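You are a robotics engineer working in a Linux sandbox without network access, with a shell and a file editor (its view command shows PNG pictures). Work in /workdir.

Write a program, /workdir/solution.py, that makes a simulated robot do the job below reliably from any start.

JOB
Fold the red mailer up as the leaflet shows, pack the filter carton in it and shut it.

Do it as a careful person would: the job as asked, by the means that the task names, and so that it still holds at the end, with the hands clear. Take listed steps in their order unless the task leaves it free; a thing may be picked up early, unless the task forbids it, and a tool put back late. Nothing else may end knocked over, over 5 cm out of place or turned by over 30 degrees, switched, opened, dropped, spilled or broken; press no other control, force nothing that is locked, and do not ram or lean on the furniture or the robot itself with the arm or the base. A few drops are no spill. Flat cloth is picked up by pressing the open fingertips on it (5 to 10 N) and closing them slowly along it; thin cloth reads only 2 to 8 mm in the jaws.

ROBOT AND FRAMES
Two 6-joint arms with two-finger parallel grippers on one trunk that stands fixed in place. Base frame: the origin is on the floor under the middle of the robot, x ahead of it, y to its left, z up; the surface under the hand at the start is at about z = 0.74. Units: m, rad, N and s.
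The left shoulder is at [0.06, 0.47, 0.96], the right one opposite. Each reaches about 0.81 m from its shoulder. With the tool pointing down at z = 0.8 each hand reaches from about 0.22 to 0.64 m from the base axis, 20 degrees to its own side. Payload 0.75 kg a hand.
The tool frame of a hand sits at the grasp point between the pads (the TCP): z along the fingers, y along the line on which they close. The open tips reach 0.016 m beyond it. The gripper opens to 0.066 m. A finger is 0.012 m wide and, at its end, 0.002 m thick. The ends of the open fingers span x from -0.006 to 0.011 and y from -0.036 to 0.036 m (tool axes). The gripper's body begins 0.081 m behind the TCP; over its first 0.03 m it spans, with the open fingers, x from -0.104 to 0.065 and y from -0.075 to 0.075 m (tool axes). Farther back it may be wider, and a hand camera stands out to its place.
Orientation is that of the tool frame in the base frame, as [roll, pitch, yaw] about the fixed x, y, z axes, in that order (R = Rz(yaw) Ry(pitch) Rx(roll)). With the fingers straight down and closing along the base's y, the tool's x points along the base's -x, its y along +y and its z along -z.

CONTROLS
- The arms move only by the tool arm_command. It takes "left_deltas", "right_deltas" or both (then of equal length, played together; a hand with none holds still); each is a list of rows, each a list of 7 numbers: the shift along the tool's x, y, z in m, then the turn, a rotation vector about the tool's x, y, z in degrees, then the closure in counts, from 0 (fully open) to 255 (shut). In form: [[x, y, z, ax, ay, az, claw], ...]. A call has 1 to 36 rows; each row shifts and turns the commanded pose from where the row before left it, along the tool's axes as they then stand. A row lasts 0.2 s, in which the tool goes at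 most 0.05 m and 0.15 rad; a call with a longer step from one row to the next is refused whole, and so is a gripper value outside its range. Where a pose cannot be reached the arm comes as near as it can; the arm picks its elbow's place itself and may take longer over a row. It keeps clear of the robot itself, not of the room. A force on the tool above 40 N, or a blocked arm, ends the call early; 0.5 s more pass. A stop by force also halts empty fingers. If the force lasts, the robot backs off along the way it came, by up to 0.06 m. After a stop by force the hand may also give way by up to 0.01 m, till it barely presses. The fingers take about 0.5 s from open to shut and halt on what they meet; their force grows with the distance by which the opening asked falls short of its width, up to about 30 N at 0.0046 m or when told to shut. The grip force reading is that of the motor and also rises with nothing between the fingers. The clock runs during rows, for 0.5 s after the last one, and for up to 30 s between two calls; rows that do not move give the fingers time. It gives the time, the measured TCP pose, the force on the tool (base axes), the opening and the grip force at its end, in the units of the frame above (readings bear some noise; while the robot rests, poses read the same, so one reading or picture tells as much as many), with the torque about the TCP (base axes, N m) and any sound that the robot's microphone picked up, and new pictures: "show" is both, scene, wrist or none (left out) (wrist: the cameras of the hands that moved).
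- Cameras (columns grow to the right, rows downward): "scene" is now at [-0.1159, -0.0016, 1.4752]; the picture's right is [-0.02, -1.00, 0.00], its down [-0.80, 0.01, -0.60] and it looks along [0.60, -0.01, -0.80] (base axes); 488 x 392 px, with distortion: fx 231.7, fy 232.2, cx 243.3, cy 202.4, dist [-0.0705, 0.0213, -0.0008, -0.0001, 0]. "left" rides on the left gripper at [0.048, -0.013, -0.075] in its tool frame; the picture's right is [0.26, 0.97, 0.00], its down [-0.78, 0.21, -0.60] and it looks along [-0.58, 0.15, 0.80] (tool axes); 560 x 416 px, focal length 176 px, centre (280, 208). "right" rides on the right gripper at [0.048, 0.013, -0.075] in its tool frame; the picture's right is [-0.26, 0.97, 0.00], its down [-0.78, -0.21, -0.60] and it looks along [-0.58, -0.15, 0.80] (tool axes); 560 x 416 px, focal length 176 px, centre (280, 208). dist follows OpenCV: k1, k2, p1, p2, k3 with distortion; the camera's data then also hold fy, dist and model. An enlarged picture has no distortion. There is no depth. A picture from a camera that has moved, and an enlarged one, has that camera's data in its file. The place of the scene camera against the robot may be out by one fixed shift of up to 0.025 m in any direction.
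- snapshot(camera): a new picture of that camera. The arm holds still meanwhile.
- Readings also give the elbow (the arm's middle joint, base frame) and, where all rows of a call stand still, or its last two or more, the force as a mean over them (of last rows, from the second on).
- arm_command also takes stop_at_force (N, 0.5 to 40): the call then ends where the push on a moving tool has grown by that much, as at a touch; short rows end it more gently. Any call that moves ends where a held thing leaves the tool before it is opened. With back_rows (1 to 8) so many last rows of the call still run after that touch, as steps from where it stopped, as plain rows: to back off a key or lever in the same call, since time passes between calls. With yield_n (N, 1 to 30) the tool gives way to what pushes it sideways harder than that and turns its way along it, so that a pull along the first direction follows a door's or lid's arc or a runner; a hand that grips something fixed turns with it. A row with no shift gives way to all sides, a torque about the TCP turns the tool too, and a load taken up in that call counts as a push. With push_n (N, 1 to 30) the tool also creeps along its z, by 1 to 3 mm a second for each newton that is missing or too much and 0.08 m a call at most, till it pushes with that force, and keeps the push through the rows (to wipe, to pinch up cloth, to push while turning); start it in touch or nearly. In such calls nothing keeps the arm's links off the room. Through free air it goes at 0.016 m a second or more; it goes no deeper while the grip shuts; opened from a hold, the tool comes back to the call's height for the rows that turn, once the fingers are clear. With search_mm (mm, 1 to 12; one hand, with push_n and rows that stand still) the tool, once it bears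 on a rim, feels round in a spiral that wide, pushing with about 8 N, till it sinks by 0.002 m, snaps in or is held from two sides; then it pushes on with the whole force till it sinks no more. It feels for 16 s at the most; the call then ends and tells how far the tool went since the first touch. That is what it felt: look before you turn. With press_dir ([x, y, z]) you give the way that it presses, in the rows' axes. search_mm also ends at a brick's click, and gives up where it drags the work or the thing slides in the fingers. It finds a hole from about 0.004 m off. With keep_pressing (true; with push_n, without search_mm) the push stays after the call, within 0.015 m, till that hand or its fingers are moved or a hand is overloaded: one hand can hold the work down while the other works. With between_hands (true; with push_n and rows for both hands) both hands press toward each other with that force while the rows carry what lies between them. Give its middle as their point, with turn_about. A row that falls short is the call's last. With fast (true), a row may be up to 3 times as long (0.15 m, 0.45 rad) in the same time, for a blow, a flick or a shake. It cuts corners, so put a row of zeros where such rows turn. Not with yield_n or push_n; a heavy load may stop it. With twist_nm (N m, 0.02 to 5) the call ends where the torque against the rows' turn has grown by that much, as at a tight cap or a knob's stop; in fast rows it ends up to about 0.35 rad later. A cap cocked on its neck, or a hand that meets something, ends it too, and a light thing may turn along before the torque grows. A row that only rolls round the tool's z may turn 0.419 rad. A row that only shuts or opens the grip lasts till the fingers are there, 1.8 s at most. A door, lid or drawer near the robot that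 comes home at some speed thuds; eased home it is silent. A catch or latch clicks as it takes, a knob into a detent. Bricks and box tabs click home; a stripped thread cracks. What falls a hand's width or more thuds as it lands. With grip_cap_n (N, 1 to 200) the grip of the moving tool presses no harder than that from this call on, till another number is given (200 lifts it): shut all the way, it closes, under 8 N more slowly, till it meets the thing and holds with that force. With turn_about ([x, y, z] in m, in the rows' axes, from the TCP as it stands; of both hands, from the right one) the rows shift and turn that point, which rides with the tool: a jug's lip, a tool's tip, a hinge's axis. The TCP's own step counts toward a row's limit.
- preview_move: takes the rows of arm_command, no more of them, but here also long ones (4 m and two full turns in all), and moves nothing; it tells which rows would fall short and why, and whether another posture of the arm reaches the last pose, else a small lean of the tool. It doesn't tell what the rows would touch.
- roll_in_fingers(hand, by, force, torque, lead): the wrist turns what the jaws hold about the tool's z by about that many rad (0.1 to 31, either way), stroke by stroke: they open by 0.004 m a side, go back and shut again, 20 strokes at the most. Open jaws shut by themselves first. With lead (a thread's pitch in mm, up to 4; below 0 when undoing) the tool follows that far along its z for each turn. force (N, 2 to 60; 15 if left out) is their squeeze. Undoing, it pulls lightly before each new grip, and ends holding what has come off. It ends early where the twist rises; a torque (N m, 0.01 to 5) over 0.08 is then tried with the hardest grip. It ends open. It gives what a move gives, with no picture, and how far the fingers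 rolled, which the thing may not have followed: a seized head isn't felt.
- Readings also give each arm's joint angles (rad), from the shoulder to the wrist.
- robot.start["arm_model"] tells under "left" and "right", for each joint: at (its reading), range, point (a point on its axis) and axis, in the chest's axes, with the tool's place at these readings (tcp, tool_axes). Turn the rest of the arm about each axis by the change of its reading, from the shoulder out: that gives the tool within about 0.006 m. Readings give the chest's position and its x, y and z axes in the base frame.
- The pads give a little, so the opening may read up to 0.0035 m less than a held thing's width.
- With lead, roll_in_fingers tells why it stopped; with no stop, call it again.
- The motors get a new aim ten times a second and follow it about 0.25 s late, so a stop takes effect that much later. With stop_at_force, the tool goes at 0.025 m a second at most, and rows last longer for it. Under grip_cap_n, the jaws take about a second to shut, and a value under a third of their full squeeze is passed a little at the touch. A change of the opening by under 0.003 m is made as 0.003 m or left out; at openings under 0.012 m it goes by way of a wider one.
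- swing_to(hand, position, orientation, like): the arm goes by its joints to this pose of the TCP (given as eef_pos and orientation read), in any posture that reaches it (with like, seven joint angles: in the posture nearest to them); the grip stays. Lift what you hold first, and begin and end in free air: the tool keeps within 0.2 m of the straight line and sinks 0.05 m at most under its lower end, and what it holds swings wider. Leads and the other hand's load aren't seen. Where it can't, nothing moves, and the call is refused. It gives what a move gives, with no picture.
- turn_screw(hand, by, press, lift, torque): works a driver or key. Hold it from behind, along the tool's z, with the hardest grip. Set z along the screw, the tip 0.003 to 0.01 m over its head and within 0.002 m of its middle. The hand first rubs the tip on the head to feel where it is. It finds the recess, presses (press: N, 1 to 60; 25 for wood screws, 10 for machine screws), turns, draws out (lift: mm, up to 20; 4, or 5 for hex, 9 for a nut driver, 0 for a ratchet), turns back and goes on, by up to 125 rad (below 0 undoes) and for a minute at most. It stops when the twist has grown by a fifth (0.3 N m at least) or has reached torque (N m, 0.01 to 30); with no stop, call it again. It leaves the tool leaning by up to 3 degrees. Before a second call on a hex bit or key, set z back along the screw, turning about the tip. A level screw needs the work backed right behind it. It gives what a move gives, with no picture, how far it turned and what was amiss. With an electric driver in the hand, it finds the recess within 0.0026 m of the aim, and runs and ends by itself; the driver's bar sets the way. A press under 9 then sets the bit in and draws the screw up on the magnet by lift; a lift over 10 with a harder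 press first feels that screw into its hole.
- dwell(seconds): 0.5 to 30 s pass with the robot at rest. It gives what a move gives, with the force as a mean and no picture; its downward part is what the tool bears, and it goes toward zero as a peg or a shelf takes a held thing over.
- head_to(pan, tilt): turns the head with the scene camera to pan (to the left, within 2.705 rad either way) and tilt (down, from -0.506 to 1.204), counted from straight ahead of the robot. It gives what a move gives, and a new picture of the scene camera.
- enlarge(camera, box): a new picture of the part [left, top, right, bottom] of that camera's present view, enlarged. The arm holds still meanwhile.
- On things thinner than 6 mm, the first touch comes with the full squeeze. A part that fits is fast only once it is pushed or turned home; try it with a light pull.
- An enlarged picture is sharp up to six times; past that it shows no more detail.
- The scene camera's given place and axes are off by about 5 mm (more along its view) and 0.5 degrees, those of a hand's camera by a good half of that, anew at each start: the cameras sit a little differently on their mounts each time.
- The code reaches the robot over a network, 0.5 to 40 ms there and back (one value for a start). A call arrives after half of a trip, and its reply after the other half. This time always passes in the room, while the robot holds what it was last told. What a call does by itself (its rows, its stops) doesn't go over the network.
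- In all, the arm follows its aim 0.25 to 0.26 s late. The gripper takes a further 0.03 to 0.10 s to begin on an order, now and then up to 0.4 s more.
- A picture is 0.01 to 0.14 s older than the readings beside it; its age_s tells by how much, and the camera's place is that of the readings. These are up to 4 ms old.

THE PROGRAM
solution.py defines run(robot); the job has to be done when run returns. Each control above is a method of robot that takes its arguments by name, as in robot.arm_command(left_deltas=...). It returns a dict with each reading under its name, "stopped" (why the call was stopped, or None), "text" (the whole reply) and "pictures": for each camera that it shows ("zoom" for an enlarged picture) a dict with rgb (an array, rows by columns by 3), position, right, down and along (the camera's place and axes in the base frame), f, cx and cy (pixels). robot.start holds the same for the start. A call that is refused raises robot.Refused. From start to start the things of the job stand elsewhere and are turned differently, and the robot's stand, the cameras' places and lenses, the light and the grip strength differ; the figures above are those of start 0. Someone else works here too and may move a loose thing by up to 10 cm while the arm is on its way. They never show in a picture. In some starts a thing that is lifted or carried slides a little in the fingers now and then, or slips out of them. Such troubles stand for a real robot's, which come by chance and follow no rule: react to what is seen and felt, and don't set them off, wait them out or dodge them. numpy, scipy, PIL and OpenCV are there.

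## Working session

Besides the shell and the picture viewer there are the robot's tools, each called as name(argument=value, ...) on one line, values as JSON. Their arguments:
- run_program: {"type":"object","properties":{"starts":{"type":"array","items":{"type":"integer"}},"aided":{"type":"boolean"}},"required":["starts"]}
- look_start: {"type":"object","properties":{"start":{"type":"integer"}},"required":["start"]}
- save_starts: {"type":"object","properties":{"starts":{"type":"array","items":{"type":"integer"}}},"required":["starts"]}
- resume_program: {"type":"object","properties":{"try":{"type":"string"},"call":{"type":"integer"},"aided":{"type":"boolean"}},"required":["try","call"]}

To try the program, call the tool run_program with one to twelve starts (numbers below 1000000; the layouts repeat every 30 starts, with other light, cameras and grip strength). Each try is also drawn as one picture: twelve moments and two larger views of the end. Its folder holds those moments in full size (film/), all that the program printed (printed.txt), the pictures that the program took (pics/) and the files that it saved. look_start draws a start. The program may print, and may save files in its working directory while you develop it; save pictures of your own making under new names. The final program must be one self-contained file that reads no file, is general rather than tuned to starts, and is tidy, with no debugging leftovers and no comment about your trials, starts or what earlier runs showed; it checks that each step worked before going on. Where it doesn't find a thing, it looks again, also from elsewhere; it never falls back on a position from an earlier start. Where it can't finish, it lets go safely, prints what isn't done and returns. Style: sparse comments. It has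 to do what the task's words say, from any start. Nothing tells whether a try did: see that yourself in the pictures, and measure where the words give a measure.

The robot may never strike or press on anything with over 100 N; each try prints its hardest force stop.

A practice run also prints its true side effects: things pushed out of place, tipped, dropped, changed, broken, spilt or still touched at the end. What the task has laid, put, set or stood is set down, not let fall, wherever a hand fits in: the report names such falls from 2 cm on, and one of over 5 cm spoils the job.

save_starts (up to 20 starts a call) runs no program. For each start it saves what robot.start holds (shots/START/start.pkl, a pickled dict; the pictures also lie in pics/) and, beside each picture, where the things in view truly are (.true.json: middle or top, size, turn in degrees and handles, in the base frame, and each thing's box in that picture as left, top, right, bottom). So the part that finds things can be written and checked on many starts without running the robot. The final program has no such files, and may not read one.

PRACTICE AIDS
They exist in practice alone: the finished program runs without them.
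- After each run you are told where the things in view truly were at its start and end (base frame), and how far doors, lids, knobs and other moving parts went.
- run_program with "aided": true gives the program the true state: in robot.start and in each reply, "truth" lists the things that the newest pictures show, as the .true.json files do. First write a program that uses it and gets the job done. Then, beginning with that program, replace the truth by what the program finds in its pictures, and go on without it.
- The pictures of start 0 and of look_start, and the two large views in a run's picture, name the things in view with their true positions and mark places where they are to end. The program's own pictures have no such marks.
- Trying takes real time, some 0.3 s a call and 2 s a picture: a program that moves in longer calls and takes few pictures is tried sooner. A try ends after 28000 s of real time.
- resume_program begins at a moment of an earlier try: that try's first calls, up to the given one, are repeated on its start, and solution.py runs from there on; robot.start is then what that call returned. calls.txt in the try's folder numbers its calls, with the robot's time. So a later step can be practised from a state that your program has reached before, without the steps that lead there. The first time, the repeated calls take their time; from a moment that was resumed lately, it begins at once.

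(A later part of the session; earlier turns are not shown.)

```bash
cd /workdir; ls; ls src dev; wc -l src/*; cat x.sh; cat build.py
```

```text
build.py
dev
geo.py
pics
runs
shots
solution.py
src
start0
x.sh
dev:
base0.py
cal.py
devlib.py
dry.py
exp_fr.py
fing.py
fr.py
fr2.py
fr3.py
fr4.py
fr5.py
fr6.py
kin0.py
mont.py
off.py
poly.py
rect.py
search.py
x1.py
x2.py
x3.py
x4.py
x5.py
x6.py
x_liftroll.py
xlib.py

src:
a_base.py
b_arm.py
c_model.py
d_vision.py
e_bench.py
g_hands.py
h_walls.py
  102 src/a_base.py
  274 src/b_arm.py
   98 src/c_model.py
  173 src/d_vision.py
  119 src/e_bench.py
   95 src/g_hands.py
  147 src/h_walls.py
 1008 total
#!/bin/bash
# x.sh dev/xN.py [ck]
cd /workdir; cat dev/xlib.py $1 > /tmp/x.py; python3 build.py /tmp/x.py $2
import sys,glob,base64,zlib,pickle
src=''.join(open(f).read() for f in sorted(glob.glob('/workdir/src/*.py')))
if len(sys.argv)>1:
    src+=open('/workdir/dev/devlib.py').read()+open(sys.argv[1]).read()
    raw=open(sys.argv[2],'rb').read() if len(sys.argv)>2 else b''
    src+='\nSTATE=%r\n'%base64.b64encode(raw).decode()
    if raw: print('resume at call',pickle.loads(zlib.decompress(raw))[2])
compile(src,'solution.py','exec'); open('/workdir/solution.py','w').write(src)
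```

```bash
cd /workdir; cat src/a_base.py src/b_arm.py
```

```text
"""Folds the red mailer, packs the filter carton in it and shuts it.

Lengths are in mm. Joint angles are in rad, all other angles in degrees.
The mailer's frame has its origin under the middle of the floor, x along the
long side and y toward the lid.
"""
import re
from collections import namedtuple

import cv2
import numpy as np
from scipy import ndimage
from scipy.optimize import least_squares
from scipy.spatial import cKDTree
from scipy.spatial.transform import Rotation

TABLE = 740.0
EX, EY, EZ = np.eye(3)


class Failure(Exception):
    """A step could not be done."""


def vec(*values):
    return np.array(values, float)


def unit(v):
    return np.asarray(v, float) / np.linalg.norm(v)


def sin(deg):
    return np.sin(np.radians(deg))


def cos(deg):
    return np.cos(np.radians(deg))


def wrap(deg):
    return (deg + 180.0) % 360.0 - 180.0


def turn(rotvec):
    return cv2.Rodrigues(np.array(rotvec, float))[0]


def about(axis, deg):
    return turn(unit(axis) * np.radians(deg))


def rotvec_of(R):
    return Rotation.from_matrix(R).as_rotvec()


class Pose:
    """A rigid transform."""

    def __init__(self, p=(0, 0, 0), R=np.eye(3)):
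        self.p, self.R = np.array(p, float), np.array(R, float)

    def __matmul__(self, other):
        return Pose(self.p + self.R @ other.p, self.R @ other.R)

    def __call__(self, points):
        return np.asarray(points, float) @ self.R.T + self.p

    def inv(self):
        return Pose(-self.R.T @ self.p, self.R.T)

    def moved(self, shift):
        return Pose(self.p + shift, self.R)

    def toward(self, other, part):
        step = turn(part * rotvec_of(self.R.T @ other.R))
        return Pose(self.p + part * (other.p - self.p), self.R @ step)

    def twist(self):
        return np.r_[self.p, rotvec_of(self.R)]

    @property
    def yaw(self):
        return np.degrees(np.arctan2(self.R[1, 0], self.R[0, 0]))


def small_pose(twist):
    return Pose(twist[:3], turn(twist[3:]))


def on_table(x, y, yaw):
    return Pose((x, y, TABLE), about(EZ, yaw))


def axes(along, closing):
    """The hand's axes for fingers that point along one direction and close along another."""
    z = unit(along)
    y = unit(closing - z * np.dot(closing, z))
    return np.column_stack([np.cross(y, z), y, z])


DOWN = axes(-EZ, EY)


# ---------------------------------------------------------------- the arms

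UPPER_ARM = vec(59.5, 0, 300)
FOREARM, WRIST_TO_TCP = 300.0, 199.7
TIP = Pose((3.5, 0, 16))  # midway between the ends of the fingers
OPEN = 66.0
STIFFNESS = vec(150, 330, 280, 30, 90, 15)  # N m / rad
DROOP = np.radians([0, 0.2, 0.12, 0.6, 0.2, 1.4])  # per N m of gravity
PLAY = np.radians([0.19, 0.47, 0.43, 0.16, 0.24, 0.18])  # half the band in which friction holds a joint
PLAY_PER_LOAD = np.radians([0, 0.087, 0, 0, 0, 0])
ROW_TIME, MAX_ROWS = 0.2, 36
READY = vec(0, 0, 1.5, 0, 1.5, 0)


def block(*spans, step=12.0):
    """Points on the faces of a box."""
    ticks = [np.linspace(a, b, max(2, int((b - a) / step) + 2)) for a, b in spans]
    grid = np.stack(np.meshgrid(*ticks), -1).reshape(-1, 3)
    return grid[np.any((grid == grid.min(0)) | (grid == grid.max(0)), axis=1)]


# The hand's shape, counted from the fingertips.
PALM = np.concatenate([block((-29, 22), (-75, 75), (-127, -97)), block((-108, -29), (-21, 21), (-156, -97)),
                       block((27, 62), (-25, 25), (-116, -81)), block((-29, 22), (-30, 30), (-230, -127), step=20)])
FINGER = np.array([(x, y, -back) for back, e in ((b, min(b, 70)) for b in range(0, 98, 6))
                   for x in np.linspace(-4.8 - 0.31 * e, 4.9 + 0.2 * e, 3) for y in (0, 2 + 0.4 * e)])

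# A point of a path: the pose of the fingertips, their opening and the force they exert.
Way = namedtuple("Way", "pose gap push", defaults=(None, (0, 0, 0)))


class Arm:
    """One arm: its kinematics, its calibration and what its motors were last told."""

    def __init__(self, name, start):
        self.name = name
        self.sign = 1 if name == "right" else -1
        model = start["arm_model"][name]
        self.shoulder = 1000 * (vec(*model["point"][1]) + start["chest position"])
        self.limits = np.delete(model["range"], 2, axis=0)
        self.stand, self.offsets, self.hand = Pose(), np.zeros(6), TIP
        self.gap, self.push = OPEN, np.zeros(3)
        self.read(start)
        self.lose_aim()

    def chain(self, q):
        """The joints' axes, a point on each, and the TCP, as the motors count them."""
        spin = EZ * self.sign
        R, joint_axes, frames = np.eye(3), [], []
        for axis, angle in zip((spin, EY, EY, spin, EY, spin), q):
            joint_axes.append(R @ axis)
            R = R @ turn(axis * angle)
            frames.append(R)
        elbow = self.shoulder + frames[1] @ UPPER_ARM
        wrist = elbow + frames[2][:, 2] * FOREARM
        points = [self.shoulder, self.shoulder, elbow, wrist, wrist, wrist]
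        return np.array(joint_axes), np.array(points), Pose(wrist + R[:, 2] * WRIST_TO_TCP, R)

    def forward(self, q):
        return self.chain(q)[2]

    def inverse(self, tcp, near, flips=(1, -1)):
        w = tcp.p - tcp.R[:, 2] * WRIST_TO_TCP - self.shoulder
        upper, bend = np.linalg.norm(UPPER_ARM), np.arctan2(UPPER_ARM[0], UPPER_ARM[2])
        elbow = np.arccos(np.clip((w @ w - upper**2 - FOREARM**2) / (2 * upper * FOREARM), -1, 1))
        heading = np.arctan2(w[1], w[0])
        lean = np.arctan2(np.hypot(w[0], w[1]), w[2])
        lean -= np.arctan2(FOREARM * np.sin(elbow), upper + FOREARM * np.cos(elbow))
        M = (turn(EZ * heading) @ turn(EY * (lean + elbow))).T @ tcp.R
        options = []
        for flip in flips:
            q = vec(self.sign * heading, lean - bend, elbow + bend,
                    self.sign * np.arctan2(flip * M[1, 2], flip * M[0, 2]),
                    flip * np.arccos(np.clip(M[2, 2], -1, 1)),
                    self.sign * np.arctan2(flip * M[2, 1], -flip * M[2, 0]))
            options.append(near + (q - near + np.pi) % (2 * np.pi) - np.pi)
        return min(options, key=lambda q: np.abs(q - near).sum())

    def flange(self, q):
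        return self.stand @ self.forward(q + self.offsets)

    def joints_for(self, pose, near=READY):
        tcp = self.stand.inv() @ pose @ self.hand.inv()
        return self.inverse(tcp, near + self.offsets, (1,)) - self.offsets

    def hull(self, q, gap):
        """Points on the fingers, and points on the rest of the hand and on the forearm."""
        _, points, tcp = self.chain(q + self.offsets)
        hand = self.stand @ tcp @ self.hand
        forearm = np.linspace(points[3], points[2], 12)[:, None] + 25 * np.r_[np.eye(3), -np.eye(3)]
        fingers = np.concatenate([(FINGER + EY * gap / 2) * (1, s, 1) for s in (-1, 1)])
        return hand(fingers), np.concatenate([hand(PALM), self.stand(forearm.reshape(-1, 3))])

    def margin(self, q):
        """How far the joints are from their ends and from a straight elbow."""
        return min((q - self.limits[:, 0]).min(), (self.limits[:, 1] - q).min(), q[2] - 0.22)

    @property
    def pose(self):
        return self.flange(self.q) @ self.hand

    def sag(self, q):
        """How far gravity draws each joint from its aim, and the joint's play."""
        joint_axes, points, tcp = self.chain(q)
        shoulder, elbow, wrist = points[1:4]
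        masses = ((1, 0.80, shoulder + 0.68 * (elbow - shoulder)),
                  (2, 0.73, elbow + 0.62 * (wrist - elbow)),
                  (5, 0.76, tcp((-12, 0, -110))))
        torque = np.zeros(6)
        for last, mass, centre in masses:
            lever = np.cross(joint_axes, centre - points)[:last + 1, 2]
            torque[:last + 1] -= 9.8e-3 * mass * lever
        return DROOP * torque, PLAY + PLAY_PER_LOAD * np.abs(torque)

    def aim_for(self, q, direction, push):
        """The aim that takes the joints to q, moving in the given directions and exerting a force."""
        droop, play = self.sag(q)
        joint_axes, points, tcp = self.chain(q)
        torque = 1e-3 * np.cross(joint_axes, tcp(TIP.p) - points) @ push
        return q - droop + direction * play + torque / STIFFNESS

    def read(self, reply):
        rough = np.delete(reply[self.name + "_joint angles"], 2)
        R = Rotation.from_euler("xyz", reply[self.name + "_orientation"]).as_matrix()
        self.tcp = Pose(1000 * vec(*reply[self.name + "_eef_pos"]), R)
        self.q = self.inverse(self.tcp, rough)
        self.width = 1000 * reply[self.name + "_width"]

    def lose_aim(self):
        """Start afresh from the measured pose where the commanded one isn't known."""
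        self.aim = self.q - self.sag(self.q)[0]
        self.direction, self.push, self.doubt = np.zeros(6), np.zeros(3), 1.0
        self.goal = self.q.copy()

    def expected(self, q, aims):
        """Where the joints come to rest in free air after these aims."""
        for aim in aims:
            droop, play = self.sag(q)
            q = np.clip(q, aim + droop - play, aim + droop + play)
        return q


def between(route, step):
    return [a + (b - a) * k / count for a, b in zip(route, route[1:])
            for count in [int(np.abs(b - a).max() / step) + 1] for k in range(1, count + 1)]


class Rig:
    """Moves the arms along paths, making up for their sag and friction."""

    carrying = False

    def __init__(self, robot):
        self.robot = robot
        self.left, self.right = Arm("left", robot.start), Arm("right", robot.start)
        self.arms = (self.left, self.right)
        self.reply = robot.start

    def other(self, arm):
        return self.left if arm is self.right else self.right

    def take(self, reply):
        self.reply = reply
        for arm in self.arms:
            arm.read(reply)
        return reply

    def move(self, paths, speed=120.0, free=False, **options):
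        """Plays one path for each given arm, point by point in step with each other.

        With free, the hands touch nothing heavy, so the miss at the end tells about the aim.
        """
        steps = {arm: [] for arm in paths}
        last = {arm: Way(arm.flange(arm.goal) @ arm.hand, arm.gap, arm.push) for arm in paths}
        for k in range(max(map(len, paths.values()))):
            ways = {arm: path[min(k, len(path) - 1)] for arm, path in paths.items()}
            count = max(self.rows_between(last[arm].pose, ways[arm].pose, speed) for arm in paths)
            for arm, way in ways.items():
                way = Way(way.pose, last[arm].gap if way.gap is None else way.gap, vec(*way.push))
                for part in np.arange(1, count + 1) / count:
                    near = steps[arm][-1][0] if steps[arm] else arm.goal
                    q = arm.joints_for(last[arm].pose.toward(way.pose, part), near)
                    steps[arm].append((q, way.gap, last[arm].push + part * (way.push - last[arm].push)))
                last[arm] = way
        return self.play(steps, free, lead=speed < 100, **options)

    def swing(self, arm, route, speed=0.7, **options):
        """Takes an arm through free air from one set of joints to the next."""
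        joints = between([arm.goal, *route], speed * ROW_TIME)
        return self.play({arm: [(q, arm.gap, np.zeros(3)) for q in joints]}, True, **options)

    @staticmethod
    def rows_between(a, b, speed):
        angle = np.linalg.norm(rotvec_of(a.R.T @ b.R))
        by_turn = angle / min(0.12, speed * ROW_TIME / 110)
        return int(max(np.linalg.norm(b.p - a.p) / (speed * ROW_TIME), by_turn) - 1e-6) + 1

    def play(self, steps, free, lead=False, **options):
        for arm, path in steps.items():
            if min(arm.margin(q) for q, _, _ in path) < 0.03:
                raise Failure(f"the {arm.name} arm cannot reach where it has to go")
        rows = {arm: [] for arm in steps}
        now = {arm: (arm.goal, arm.direction, arm.gap, arm.push) for arm in steps}
        for k in range(len(next(iter(steps.values())))):
            turned = {arm: np.where(np.abs(path[k][0] - now[arm][0]) > 4e-4,
                                    np.sign(path[k][0] - now[arm][0]), now[arm][1]) for arm, path in steps.items()}
            # Joints that reverse first take up their play, while the hand stands still.
            if lead and any(np.any((turned[a] != now[a][1])[1:3] & (np.abs(steps[a][k][0] - now[a][0])[1:3] > 3e-3))
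                            for a in steps):
                for arm, (q, _, gap, push) in now.items():
                    rows[arm].append((arm.aim_for(q, turned[arm], push), gap))
            for arm, path in steps.items():
                q, gap, push = path[k]
                rows[arm].append((arm.aim_for(q, turned[arm], push), gap))
                now[arm] = (q, turned[arm], gap, push)
        expected = {arm: arm.expected(arm.q, [aim for aim, _ in rows[arm]]) for arm in steps}
        for arm, state in now.items():
            arm.goal, arm.direction, arm.gap, arm.push = state
        self.send(rows, options)
        for arm in steps:
            if free and not arm.push.any():
                miss = arm.q - expected[arm]
                arm.aim = arm.aim + arm.doubt * miss
                arm.doubt = max(0.35, 0.7 * arm.doubt)
        return self.reply

    def send(self, rows, options):
        deltas, source = {arm: [] for arm in rows}, []
        for k in range(len(next(iter(rows.values())))):
            spans = {arm: (arm.forward(arm.aim), arm.forward(path[k][0])) for arm, path in rows.items()}
            twists = [(a.inv() @ b).twist() for a, b in spans.values()]
            parts = int(max(max(np.linalg.norm(t[:3]) / 48, np.linalg.norm(t[3:]) / 0.145) for t in twists)) + 1
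            source += [k] * parts
            for arm, (a, b) in spans.items():
                arm.aim, gap = rows[arm][k]
                claw = float(np.clip(255 * (1 - gap / OPEN), 0, 255))
                for i in range(parts):
                    t = (a.toward(b, i / parts).inv() @ a.toward(b, (i + 1) / parts)).twist()
                    deltas[arm].append([*map(float, t[:3] / 1000), *map(float, np.degrees(t[3:])), claw])
        for first in range(0, len(source), MAX_ROWS):
            call = {arm.name + "_deltas": d[first:first + MAX_ROWS] for arm, d in deltas.items()}
            extra = {k: v for k, v in options.items() if k != "show" or first + MAX_ROWS >= len(source)}
            reply = self.take(self.robot.arm_command(**call, **extra))
            short = [f"{key}: {reply[key]}" for key in reply if " hand " in key and "row" in str(reply[key])]
            # A flap that slides out between the fingers ends the call too, and that does no harm.
            slid = re.search(r"row (\d+).*left the tool", reply["stopped"] or "")
            if slid and not self.carrying:
                for arm in rows:
                    arm.aim, arm.doubt = arm.q - arm.sag(arm.q)[0], 1.0
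                k = source[min(first + int(slid.group(1)), len(source)) - 1]
                return self.send({arm: path[k:] for arm, path in rows.items()}, options)
            if reply["stopped"] or short:
                for arm in self.arms:
                    if reply["stopped"] or any(text.startswith(arm.name) for text in short):
                        arm.lose_aim()
                raise Stopped(reply["stopped"] or short[0])

    def settle(self, arms, within=1.2, tries=3):
        """Corrects the hands in free air till they are where their paths ended."""
        for _ in range(tries):
            off = [arm for arm in arms
                   if np.linalg.norm(arm.pose.p - (arm.flange(arm.goal) @ arm.hand).p) > within]
            if not off:
                return
            steps = {arm: [(arm.goal, arm.gap, np.zeros(3))] for arm in off}
            for arm in off:
                arm.goal = np.where(np.abs(arm.q - arm.goal) > 1.2e-3, arm.q, arm.goal)
            self.play(steps, True)


class Stopped(Failure):
    """The robot ended a move early."""
```

```bash
cd /workdir; cat src/c_model.py src/d_vision.py src/e_bench.py
```

```text
# ---------------------------------------------------------------- the mailer

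CARD = 2.7  # thickness
HALF_X, HALF_Y, WALL = 88.4, 51.5, 53.0
CARTON = vec(50, 100, 28)

# A panel as it lies in the flat blank: the point and the axis of its crease, and its corners.
# cuts lists the sides, by their first corner, that are cut edges and not creases.
Panel = namedtuple("Panel", "parent pivot axis corners cuts")


def symmetric(half):
    return half + [(-x, y) for x, y in reversed(half)]


def blank():
    panels = {
        "floor": Panel(None, None, None, symmetric([(88.4, -51.5), (88.4, 51.5)]), ()),
        "front": Panel("floor", (0, -51.5), -EX, symmetric([(8, -96), (11, -104.5), (85.6, -104.5), (85.6, -51.5)]),
                       (1, 5)),
        "back": Panel("floor", (0, 51.5), EX, symmetric([(85.6, 51.5), (85.6, 104.6)]), ()),
        "lid": Panel("back", (0, 104.6), EX, symmetric([(77.7, 104.6), (77.7, 204.3)]), ()),
        "tuck": Panel("lid", (0, 204.3), EX,
                      symmetric([(72.4, 204.3), (72.4, 227.3), (71, 236.3), (66.5, 244), (59, 249.4), (50, 250.8)]),
                      tuple(range(11))),
    }
    ear = [(85, 54.7), (128.8, 54.8), (132.4, 58.4), (132.4, 86.7), (107.4, 101), (85, 102.3)]
    wing = [(77, 107.3), (88.2, 110.1), (99.7, 117.9), (110.8, 131.7), (120.9, 148.6), (120.9, 182), (77, 197.6)]
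    for s in (-1, 1):
        sided = {
            "front ear": ("front", 85, [(x, -y) for x, y in ear], (1, 2, 3, 4)),
            "back ear": ("back", 85, ear, (1, 2, 3, 4)),
            "outer": ("floor", 88.4, [(88.4, -52.7), (141.4, -52.7), (141.4, 52.7), (88.4, 52.7)], ()),
            "top": (("outer", s), 141.4, [(141.4, -48.7), (148.2, -48.4), (148.2, 48.4), (141.4, 48.7)], (0, 2)),
            "inner": (("top", s), 148.2,
                      [(148.2, -48.4), (199.3, -45.7), (199.3, -12), (199.3, 12), (199.3, 45.7), (148.2, 48.4)],
                      (0, 1, 3, 4)),
            "wing": ("lid", 77, wing, tuple(range(6))),
        }
        for name, (parent, x, corners, cuts) in sided.items():
            panels[name, s] = Panel(parent, (s * x, 0), -s * EY, [(s * a, b) for a, b in corners], cuts)
    return panels


PANELS = blank()


def placed(angles):
    """Where each panel's flat coordinates lie in the mailer's frame, z = 0 in the middle of the card."""
    frames = {}
    for name, panel in PANELS.items():
        if panel.parent is None:
            frames[name] = Pose((0, 0, CARD / 2))
        else:
            R, pivot = turn(panel.axis * np.radians(angles.get(name, 0.0))), vec(*panel.pivot, 0)
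            frames[name] = frames[panel.parent] @ Pose(pivot - R @ pivot, R)
    return frames


def rim(name, sides, spacing=3.0):
    """Points along sides of a panel, each with a point further along and one further out."""
    corners = np.c_[PANELS[name].corners, np.zeros(len(PANELS[name].corners))]
    out = []
    for i in sides:
        a, b = corners[i], corners[(i + 1) % len(corners)]
        along = unit(b - a)
        outward = np.cross(along, EZ)
        outward *= np.sign(outward @ ((a + b) / 2 - corners.mean(0)))
        count = max(1, int(np.linalg.norm(b - a) / spacing))
        for part in (np.arange(count) + 0.5) / count:
            p = a + part * (b - a)
            out.append([p, p + along, p + outward])
    return np.array(out).reshape(-1, 3, 3)


def face(name, spacing):
    """Points all over a panel."""
    corners = np.float32(PANELS[name].corners)
    grid = block(*zip(corners.min(0), corners.max(0)), (0, 0), step=spacing)
    inside = [cv2.pointPolygonTest(corners, (x, y), True) > -0.1 for x, y, _ in grid]
    return np.concatenate([np.unique(grid[inside], axis=0), np.c_[corners, np.zeros(len(corners))]])


FACES = {name: face(name, 6.0) for name in PANELS}
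FLAT_RIM = np.concatenate([rim(name, panel.cuts) for name, panel in PANELS.items()]) + EZ * CARD


def finger_rim():
    """The outlines of the open fingers' ends as a hand's camera sees them, in the tool's frame."""
    out = []
    for s in (-1, 1):
        for a, b, outward in (((-1.3, 33, 16), (8.4, 33, 16), EZ), ((-1.3, 33, 16), (-8, 34.7, -4), -EX),
                              ((8.4, 35.3, 16), (12.6, 43.5, -4), EX + s * EY)):
            a, b = vec(*a) * (1, s, 1), vec(*b) * (1, s, 1)
            out += [[p, p + unit(b - a), p + outward] for p in np.linspace(a, b, 12)[2:-2]]
    return np.array(out)


# ---------------------------------------------------------------- pictures

class View:
    """A picture without distortion, and the camera that took it."""

    def __init__(self, picture, pose=None):
        self.rgb = cv2.GaussianBlur(picture["rgb"].astype(np.float32), (0, 0), 0.7)
        self.red = self.rgb[..., 0] - 1.25 * self.rgb[..., 1]
        self.f, self.centre = picture["f"], vec(picture["cx"], picture["cy"]) - 0.5
        R = Rotation.from_matrix(np.column_stack([picture[k] for k in ("right", "down", "along")])).as_matrix()
        self.told = Pose(1000 * vec(*picture["position"]), R)
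        self.pose = pose or self.told

    def pixels(self, local):
        return self.centre + self.f * local[..., :2] / np.maximum(local[..., 2:], 1.0)

    def project(self, points):
        return self.pixels(self.pose.inv()(points))

    @staticmethod
    def sample(image, uv):
        return ndimage.map_coordinates(image, [uv[..., 1], uv[..., 0]], order=1, cval=np.nan)

    def from_above(self, xs, ys, z):
        grid = np.stack([*np.meshgrid(xs, ys), np.full((len(ys), len(xs)), z)], -1)
        uv = self.project(grid).astype(np.float32)
        return cv2.remap(self.rgb, uv[..., 0], uv[..., 1], cv2.INTER_LINEAR)

    def steps(self, image, uv, normals, reach):
        """How much an image falls at each half pixel along the normals, and how bright it is to either side."""
        line = uv[:, None] + np.arange(-reach - 3, reach + 3.1, 0.5)[:, None] * normals[:, None]
        values, light = self.sample(image, line), np.nan_to_num(self.sample(self.rgb[..., 0], line))
        return np.nan_to_num(values[:, 5:-7] - values[:, 7:-5]), light[:, :-12], light[:, 12:]

    def card_edges(self, uv, normals, reach):
        fall, inside, outside = self.steps(self.red, uv, normals, reach)
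        return fall * (outside > 0.7 * inside)  # a black finger in front of the card makes no edge

    def finger_edges(self, uv, normals, reach):
        return self.steps(-self.rgb[..., 0], uv, normals, reach)[0]


def outward_normals(uv):
    along = uv[:, 1] - uv[:, 0]
    normals = np.c_[along[:, 1], -along[:, 0]]
    normals /= np.maximum(np.linalg.norm(normals, axis=1, keepdims=True), 1e-9)
    return normals * np.where(((uv[:, 2] - uv[:, 0]) * normals).sum(1) < 0, -1, 1)[:, None]


def strongest(profiles, reach):
    """The offset in pixels and the height of each profile's peak."""
    i, k = np.arange(len(profiles)), np.clip(profiles.argmax(1), 1, profiles.shape[1] - 2)
    a, b, c = profiles[i, k - 1], profiles[i, k], profiles[i, k + 1]
    return 0.5 * (k + np.clip(0.5 * (a - c) / np.minimum(a - 2 * b + c, -1e-6), -1, 1)) - reach, b


Fit = namedtuple("Fit", "x hits information")


def fit_edges(view, edges, model, spread, reaches, start=None):
    """Finds the x for which model(x), rim points in the camera's frame, lies on the picture's edges."""
    spread = np.asarray(spread, float)
    x = np.zeros(len(spread)) if start is None else np.array(start, float)
    for reach in reaches:
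        local = model(x)
        uv = view.pixels(local)
        normals = outward_normals(uv)
        offset, height = strongest(edges(uv[:, 0], normals, reach), reach)
        seen = (height > max(4.0, 0.25 * np.percentile(height, 90))) & (local[:, 0, 2] > 20)
        J = np.stack([((view.pixels(model(x + d)[:, 0]) - uv[:, 0]) * normals).sum(1) / d.sum()
                      for d in np.diag(spread * 1e-3)], 1)
        step, scale = np.zeros(len(x)), max(reach / 6, 0.5)
        for _ in range(8):
            weight = seen / (1 + ((offset - J @ step) / scale) ** 2) / scale**2
            information = J.T @ (J * weight[:, None])
            step = np.linalg.solve(information + np.diag(spread**-2), J.T @ (weight * offset) - x / spread**2)
        x = x + step
    return Fit(x, seen & (np.abs(offset - J @ step) < 1.0), information)


def wood_or_red(rgb):
    """1 for red card, -1 for the bench and other bright things, 0 for what is dark or unseen."""
    r, g = rgb[..., 0], rgb[..., 1]
    red = (r > 1.75 * g) & (r > 30)
    bright = ~red & (r > 0.7 * np.median(r[red])) if red.any() else ~red
    return red.astype(np.float32) - bright


def shadow(angles, pose, eye, origin, cell, size):
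    """The mailer's outline as it is seen from the eye against the bench."""
    mask = np.zeros((size, size), np.uint8)
    for name, frame in placed(angles).items():
        corners = (pose @ frame)(np.c_[PANELS[name].corners, np.zeros(len(PANELS[name].corners))])
        flat = eye + (corners - eye) * ((TABLE - eye[2]) / (corners[:, 2:] - eye[2]))
        cv2.fillPoly(mask, [np.round(((flat[:, :2] - origin) / cell + size // 2) * 8).astype(np.int32)], 1, shift=3)
    return mask


def search_mailer(view, angles, around, yaws, reach):
    """The pose on the bench at which the mailer's outline covers the red best, and how well."""
    cell, size = 3.0, 201
    half = size // 2 + int(reach / cell)
    ticks = np.arange(-half, half + 1) * cell
    ground = wood_or_red(view.from_above(around[0] + ticks, around[1] + ticks, TABLE))
    best = (-np.inf, None)
    for yaw in yaws:
        mask = shadow(angles, on_table(*around[:2], yaw), view.pose.p, around[:2], cell, size)
        border = cv2.dilate(mask, np.ones((9, 9), np.uint8)) - mask
        scores = cv2.matchTemplate(ground, mask.astype(np.float32) - border, cv2.TM_CCORR)
        _, score, _, at = cv2.minMaxLoc(scores)
        shift = (vec(*at) - int(reach / cell)) * cell
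        best = max(best, (score / mask.sum(), on_table(*(around[:2] + shift), yaw)), key=lambda b: b[0])
    return best


def camera_from_blank(view, mailer, spread, reaches):
    """The camera's pose from the outline of the flat blank."""
    local = (view.pose.inv() @ mailer)(FLAT_RIM)
    fit = fit_edges(view, view.card_edges, lambda x: small_pose(x).inv()(local), spread, reaches)
    return view.pose @ small_pose(fit.x), fit


def blank_from_camera(view, mailer, reaches):
    def model(x):
        return (view.pose.inv() @ mailer @ Pose((x[0], x[1], 0), about(EZ, x[2])))(FLAT_RIM)

    fit = fit_edges(view, view.card_edges, model, (20, 20, 10), reaches)
    return mailer @ Pose((*fit.x[:2], 0), about(EZ, fit.x[2])), fit


def fit_arm(arm, shots, mailer, mount):
    """Fits the arm's stand, its joint offsets and its camera's mount to pictures of the flat blank."""
    spread = np.r_[[15] * 3, np.radians([0.7] * 3), np.radians([1, 1, 1, 3, 3, 3]), [5] * 3, np.radians([1] * 3)]
    floor = np.diag(np.r_[[0.3] * 3, np.radians([0.06] * 3)] ** 2)

    def adopt(x):
        arm.stand = Pose(mailer.p) @ small_pose(x[:6]) @ Pose(-mailer.p)
        arm.offsets, arm.lens = x[6:12], mount @ small_pose(x[12:])

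    def misses(x):
        adopt(x)
        return np.concatenate([w @ ((arm.flange(q) @ arm.lens).inv() @ seen).twist() for q, seen, w in found]
                              + [x / spread])

    x, found = np.zeros(18), []
    wide, narrow = (30, 30, 20, 20, 12, 8, 5, 3, 3), (12, 8, 5, 3, 3)
    for reaches in (wide, wide, narrow):
        adopt(x)
        found = []
        for q, view in shots:
            view.pose = arm.flange(q) @ arm.lens
            seen, fit = camera_from_blank(view, mailer, np.r_[[15] * 3, np.radians([5] * 3)], reaches)
            if fit.hits.sum() > 100:
                cover = 4 * np.linalg.inv(fit.information + 1e-6 * np.eye(6)) + floor
                found.append((q, seen, np.linalg.cholesky(np.linalg.inv(cover)).T))
        if len(found) < 3:
            return False
        x = least_squares(misses, x, x_scale=spread, loss="soft_l1", max_nfev=25).x
    left_over = np.linalg.norm(misses(x)[:-18].reshape(-1, 6), axis=1)
    arm.quality = np.round(left_over, 1)
    return np.sum(left_over < 7) >= 6


def fit_fingers(arm, views, mount):
    """Finds the fingertips against the hand's camera."""
    view = views[0]
    view.rgb = np.median([v.rgb for v in views], axis=0)
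    local, points = mount.inv(), finger_rim()
    fit = fit_edges(view, view.finger_edges, lambda x: local(points + x), [4] * 3, (12, 12, 8, 5, 3, 3))
    arm.hand = arm.lens @ local @ Pose(fit.x) @ TIP
    return fit.hits.mean() > 0.7


# ---------------------------------------------------------------- finding things

class Bench(Rig):
    """The robot with what it knows of its own errors and of the things in front of it."""

    def __init__(self, robot):
        super().__init__(robot)
        self.eye, self.mailer, self.angles = None, None, {}
        self.scene = None

    def clearance(self, arm):
        """A function that tells how far the arm at some joints is from the mailer, the other arm and the bench."""
        other = self.other(arm)
        things = list(other.hull(other.goal, other.gap))
        if self.mailer is not None:
            things += [(self.mailer @ frame)(FACES[name]) for name, frame in placed(self.angles).items()]
        tree = cKDTree(np.concatenate(things))

        def measure(q):
            points = np.concatenate(arm.hull(q, arm.gap))
            beside = (points[:, 0] < 235) | (np.abs(points[:, 1]) > 200)
            height = points[:, 2] - TABLE - np.where(beside, 35, 0) - np.where(points[:, 0] > 590, 200, 0)
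            return min(tree.query(points, distance_upper_bound=40)[0].min(), height.min(), 1000 * arm.margin(q) - 30)

        return measure

    def travel(self, arm, goal, **options):
        """Takes an arm to the given joints, lifting it and turning it aside as far as that is needed."""
        measure = self.clearance(arm)
        enough = min(25.0, measure(arm.goal), measure(goal)) - 3
        best = (-np.inf, None)
        for aside, lift in sorted(np.ndindex(5, 4), key=sum):
            detour = 0.14 * vec(-aside, -lift, 0, 0, 0, 0)
            route = [arm.goal + detour, goal + detour, goal] if detour.any() else [goal]
            best = max(best, (min(map(measure, between([arm.goal, *route], 0.06))), route), key=lambda b: b[0])
            if best[0] >= enough:
                break
        return self.swing(arm, best[1], **options)

    def park(self, *arms, gap=None):
        for arm in arms:
            arm.gap = arm.gap if gap is None else gap
            self.travel(arm, arm.joints_for(Pose((300, -arm.sign * 300, TABLE + 200), DOWN)))

    def zoom(self, centre, radius):
        """An enlarged picture of the scene camera round a point."""
        local = (self.eye or self.scene.told).inv()(centre)
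        u, v = self.scene.pixels(local)
        rows, columns = self.scene.red.shape
        half = np.clip(self.scene.f * radius / local[2], rows / 12, rows / 2) * vec(columns / rows, 1)
        middle = np.clip((u, v), half, vec(columns, rows) - half)
        box = [int(round(e)) for e in (*(middle - half), *(middle + half))]
        return View(self.robot.enlarge(camera="scene", box=box)["pictures"]["zoom"], self.eye)

    def find_blank(self):
        """Finds the flat blank and sets the scene camera right by it."""
        for pan, tilt in ((0.0, 0.98), (0.3, 0.9), (-0.3, 0.9)):
            self.scene = View(self.take(self.robot.head_to(pan=pan, tilt=tilt))["pictures"]["scene"])
            self.eye = None
            middle = vec(400, 0, TABLE)
            score, pose = search_mailer(self.zoom(middle, 380), {}, middle, np.arange(-180, 180, 4), 280)
            if score < 0.6:
                continue
            view = self.zoom(pose((0, 50, 0)), 220)
            pose, _ = blank_from_camera(view, pose, (16, 12, 8, 6))
            eye, fit = camera_from_blank(view, pose, np.r_[[25] * 3, np.radians([1.5] * 3)], (10, 8, 5, 3, 3, 3))
            if fit.hits.mean() > 0.55:
                self.eye, self.mailer = eye, pose
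                return
        raise Failure("the flat mailer was not found")

    def blank_has_moved(self):
        view = self.zoom(self.mailer((0, 50, 0)), 220)
        pose, fit = blank_from_camera(view, self.mailer, (5, 3, 3))
        return fit.hits.mean() < 0.4 or np.abs(pose(FLAT_RIM[:, 0]) - self.mailer(FLAT_RIM[:, 0])).max() > 1.0

    def calibrate(self, arm):
        """Looks at the blank from several postures to learn where the fingertips truly are."""
        target = self.mailer((0, 30, 0))
        home = np.degrees(np.arctan2(*(arm.shoulder - target)[1::-1]))
        shots = []
        for side, lean, distance, roll in ((0, 20, 150, 1.6), (45, 35, 130, 1.0), (55, 15, 110, 0.3),
                                           (10, 5, 120, -0.6), (-10, 30, 140, -1.5), (-55, 20, 110, -0.9),
                                           (-50, 40, 150, 0.0), (-20, 45, 160, 0.9), (0, 25, 100, 0.1)):
            for ease in (0, 8, 16):
                heading = home - arm.sign * side
                back = vec(sin(lean + ease) * cos(heading), sin(lean + ease) * sin(heading), cos(lean + ease))
                q = arm.joints_for(Pose(target + distance * back, axes(-back, EY)))
                q[5] = roll
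                if arm.margin(q) > 0.12:
                    reply = self.travel(arm, q, show="wrist")
                    view = View(reply["pictures"][arm.name])
                    mount = arm.tcp.inv() @ view.told
                    shots.append((arm.q, view))
                    break
        self.park(arm)
        return fit_arm(arm, shots, self.mailer, mount) and fit_fingers(arm, [view for _, view in shots], mount)

    def get_bearings(self):
        self.park(*self.arms, gap=OPEN)
        self.find_blank()
        for arm in self.arms:
            for _ in range(3):
                good = self.calibrate(arm)
                if self.blank_has_moved():
                    self.refind_blank()
                elif good:
                    break
            else:
                raise Failure(f"the {arm.name} hand could not be measured against the mailer")

    def refind_blank(self):
        middle = self.mailer.p
        score, pose = search_mailer(self.zoom(middle, 380), {}, middle, np.arange(-180, 180, 4), 200)
        self.mailer, fit = blank_from_camera(self.zoom(pose((0, 50, 0)), 220), pose, (16, 12, 8, 5, 3, 3))
        if fit.hits.mean() < 0.4:
            raise Failure("the flat mailer was lost from sight")
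```

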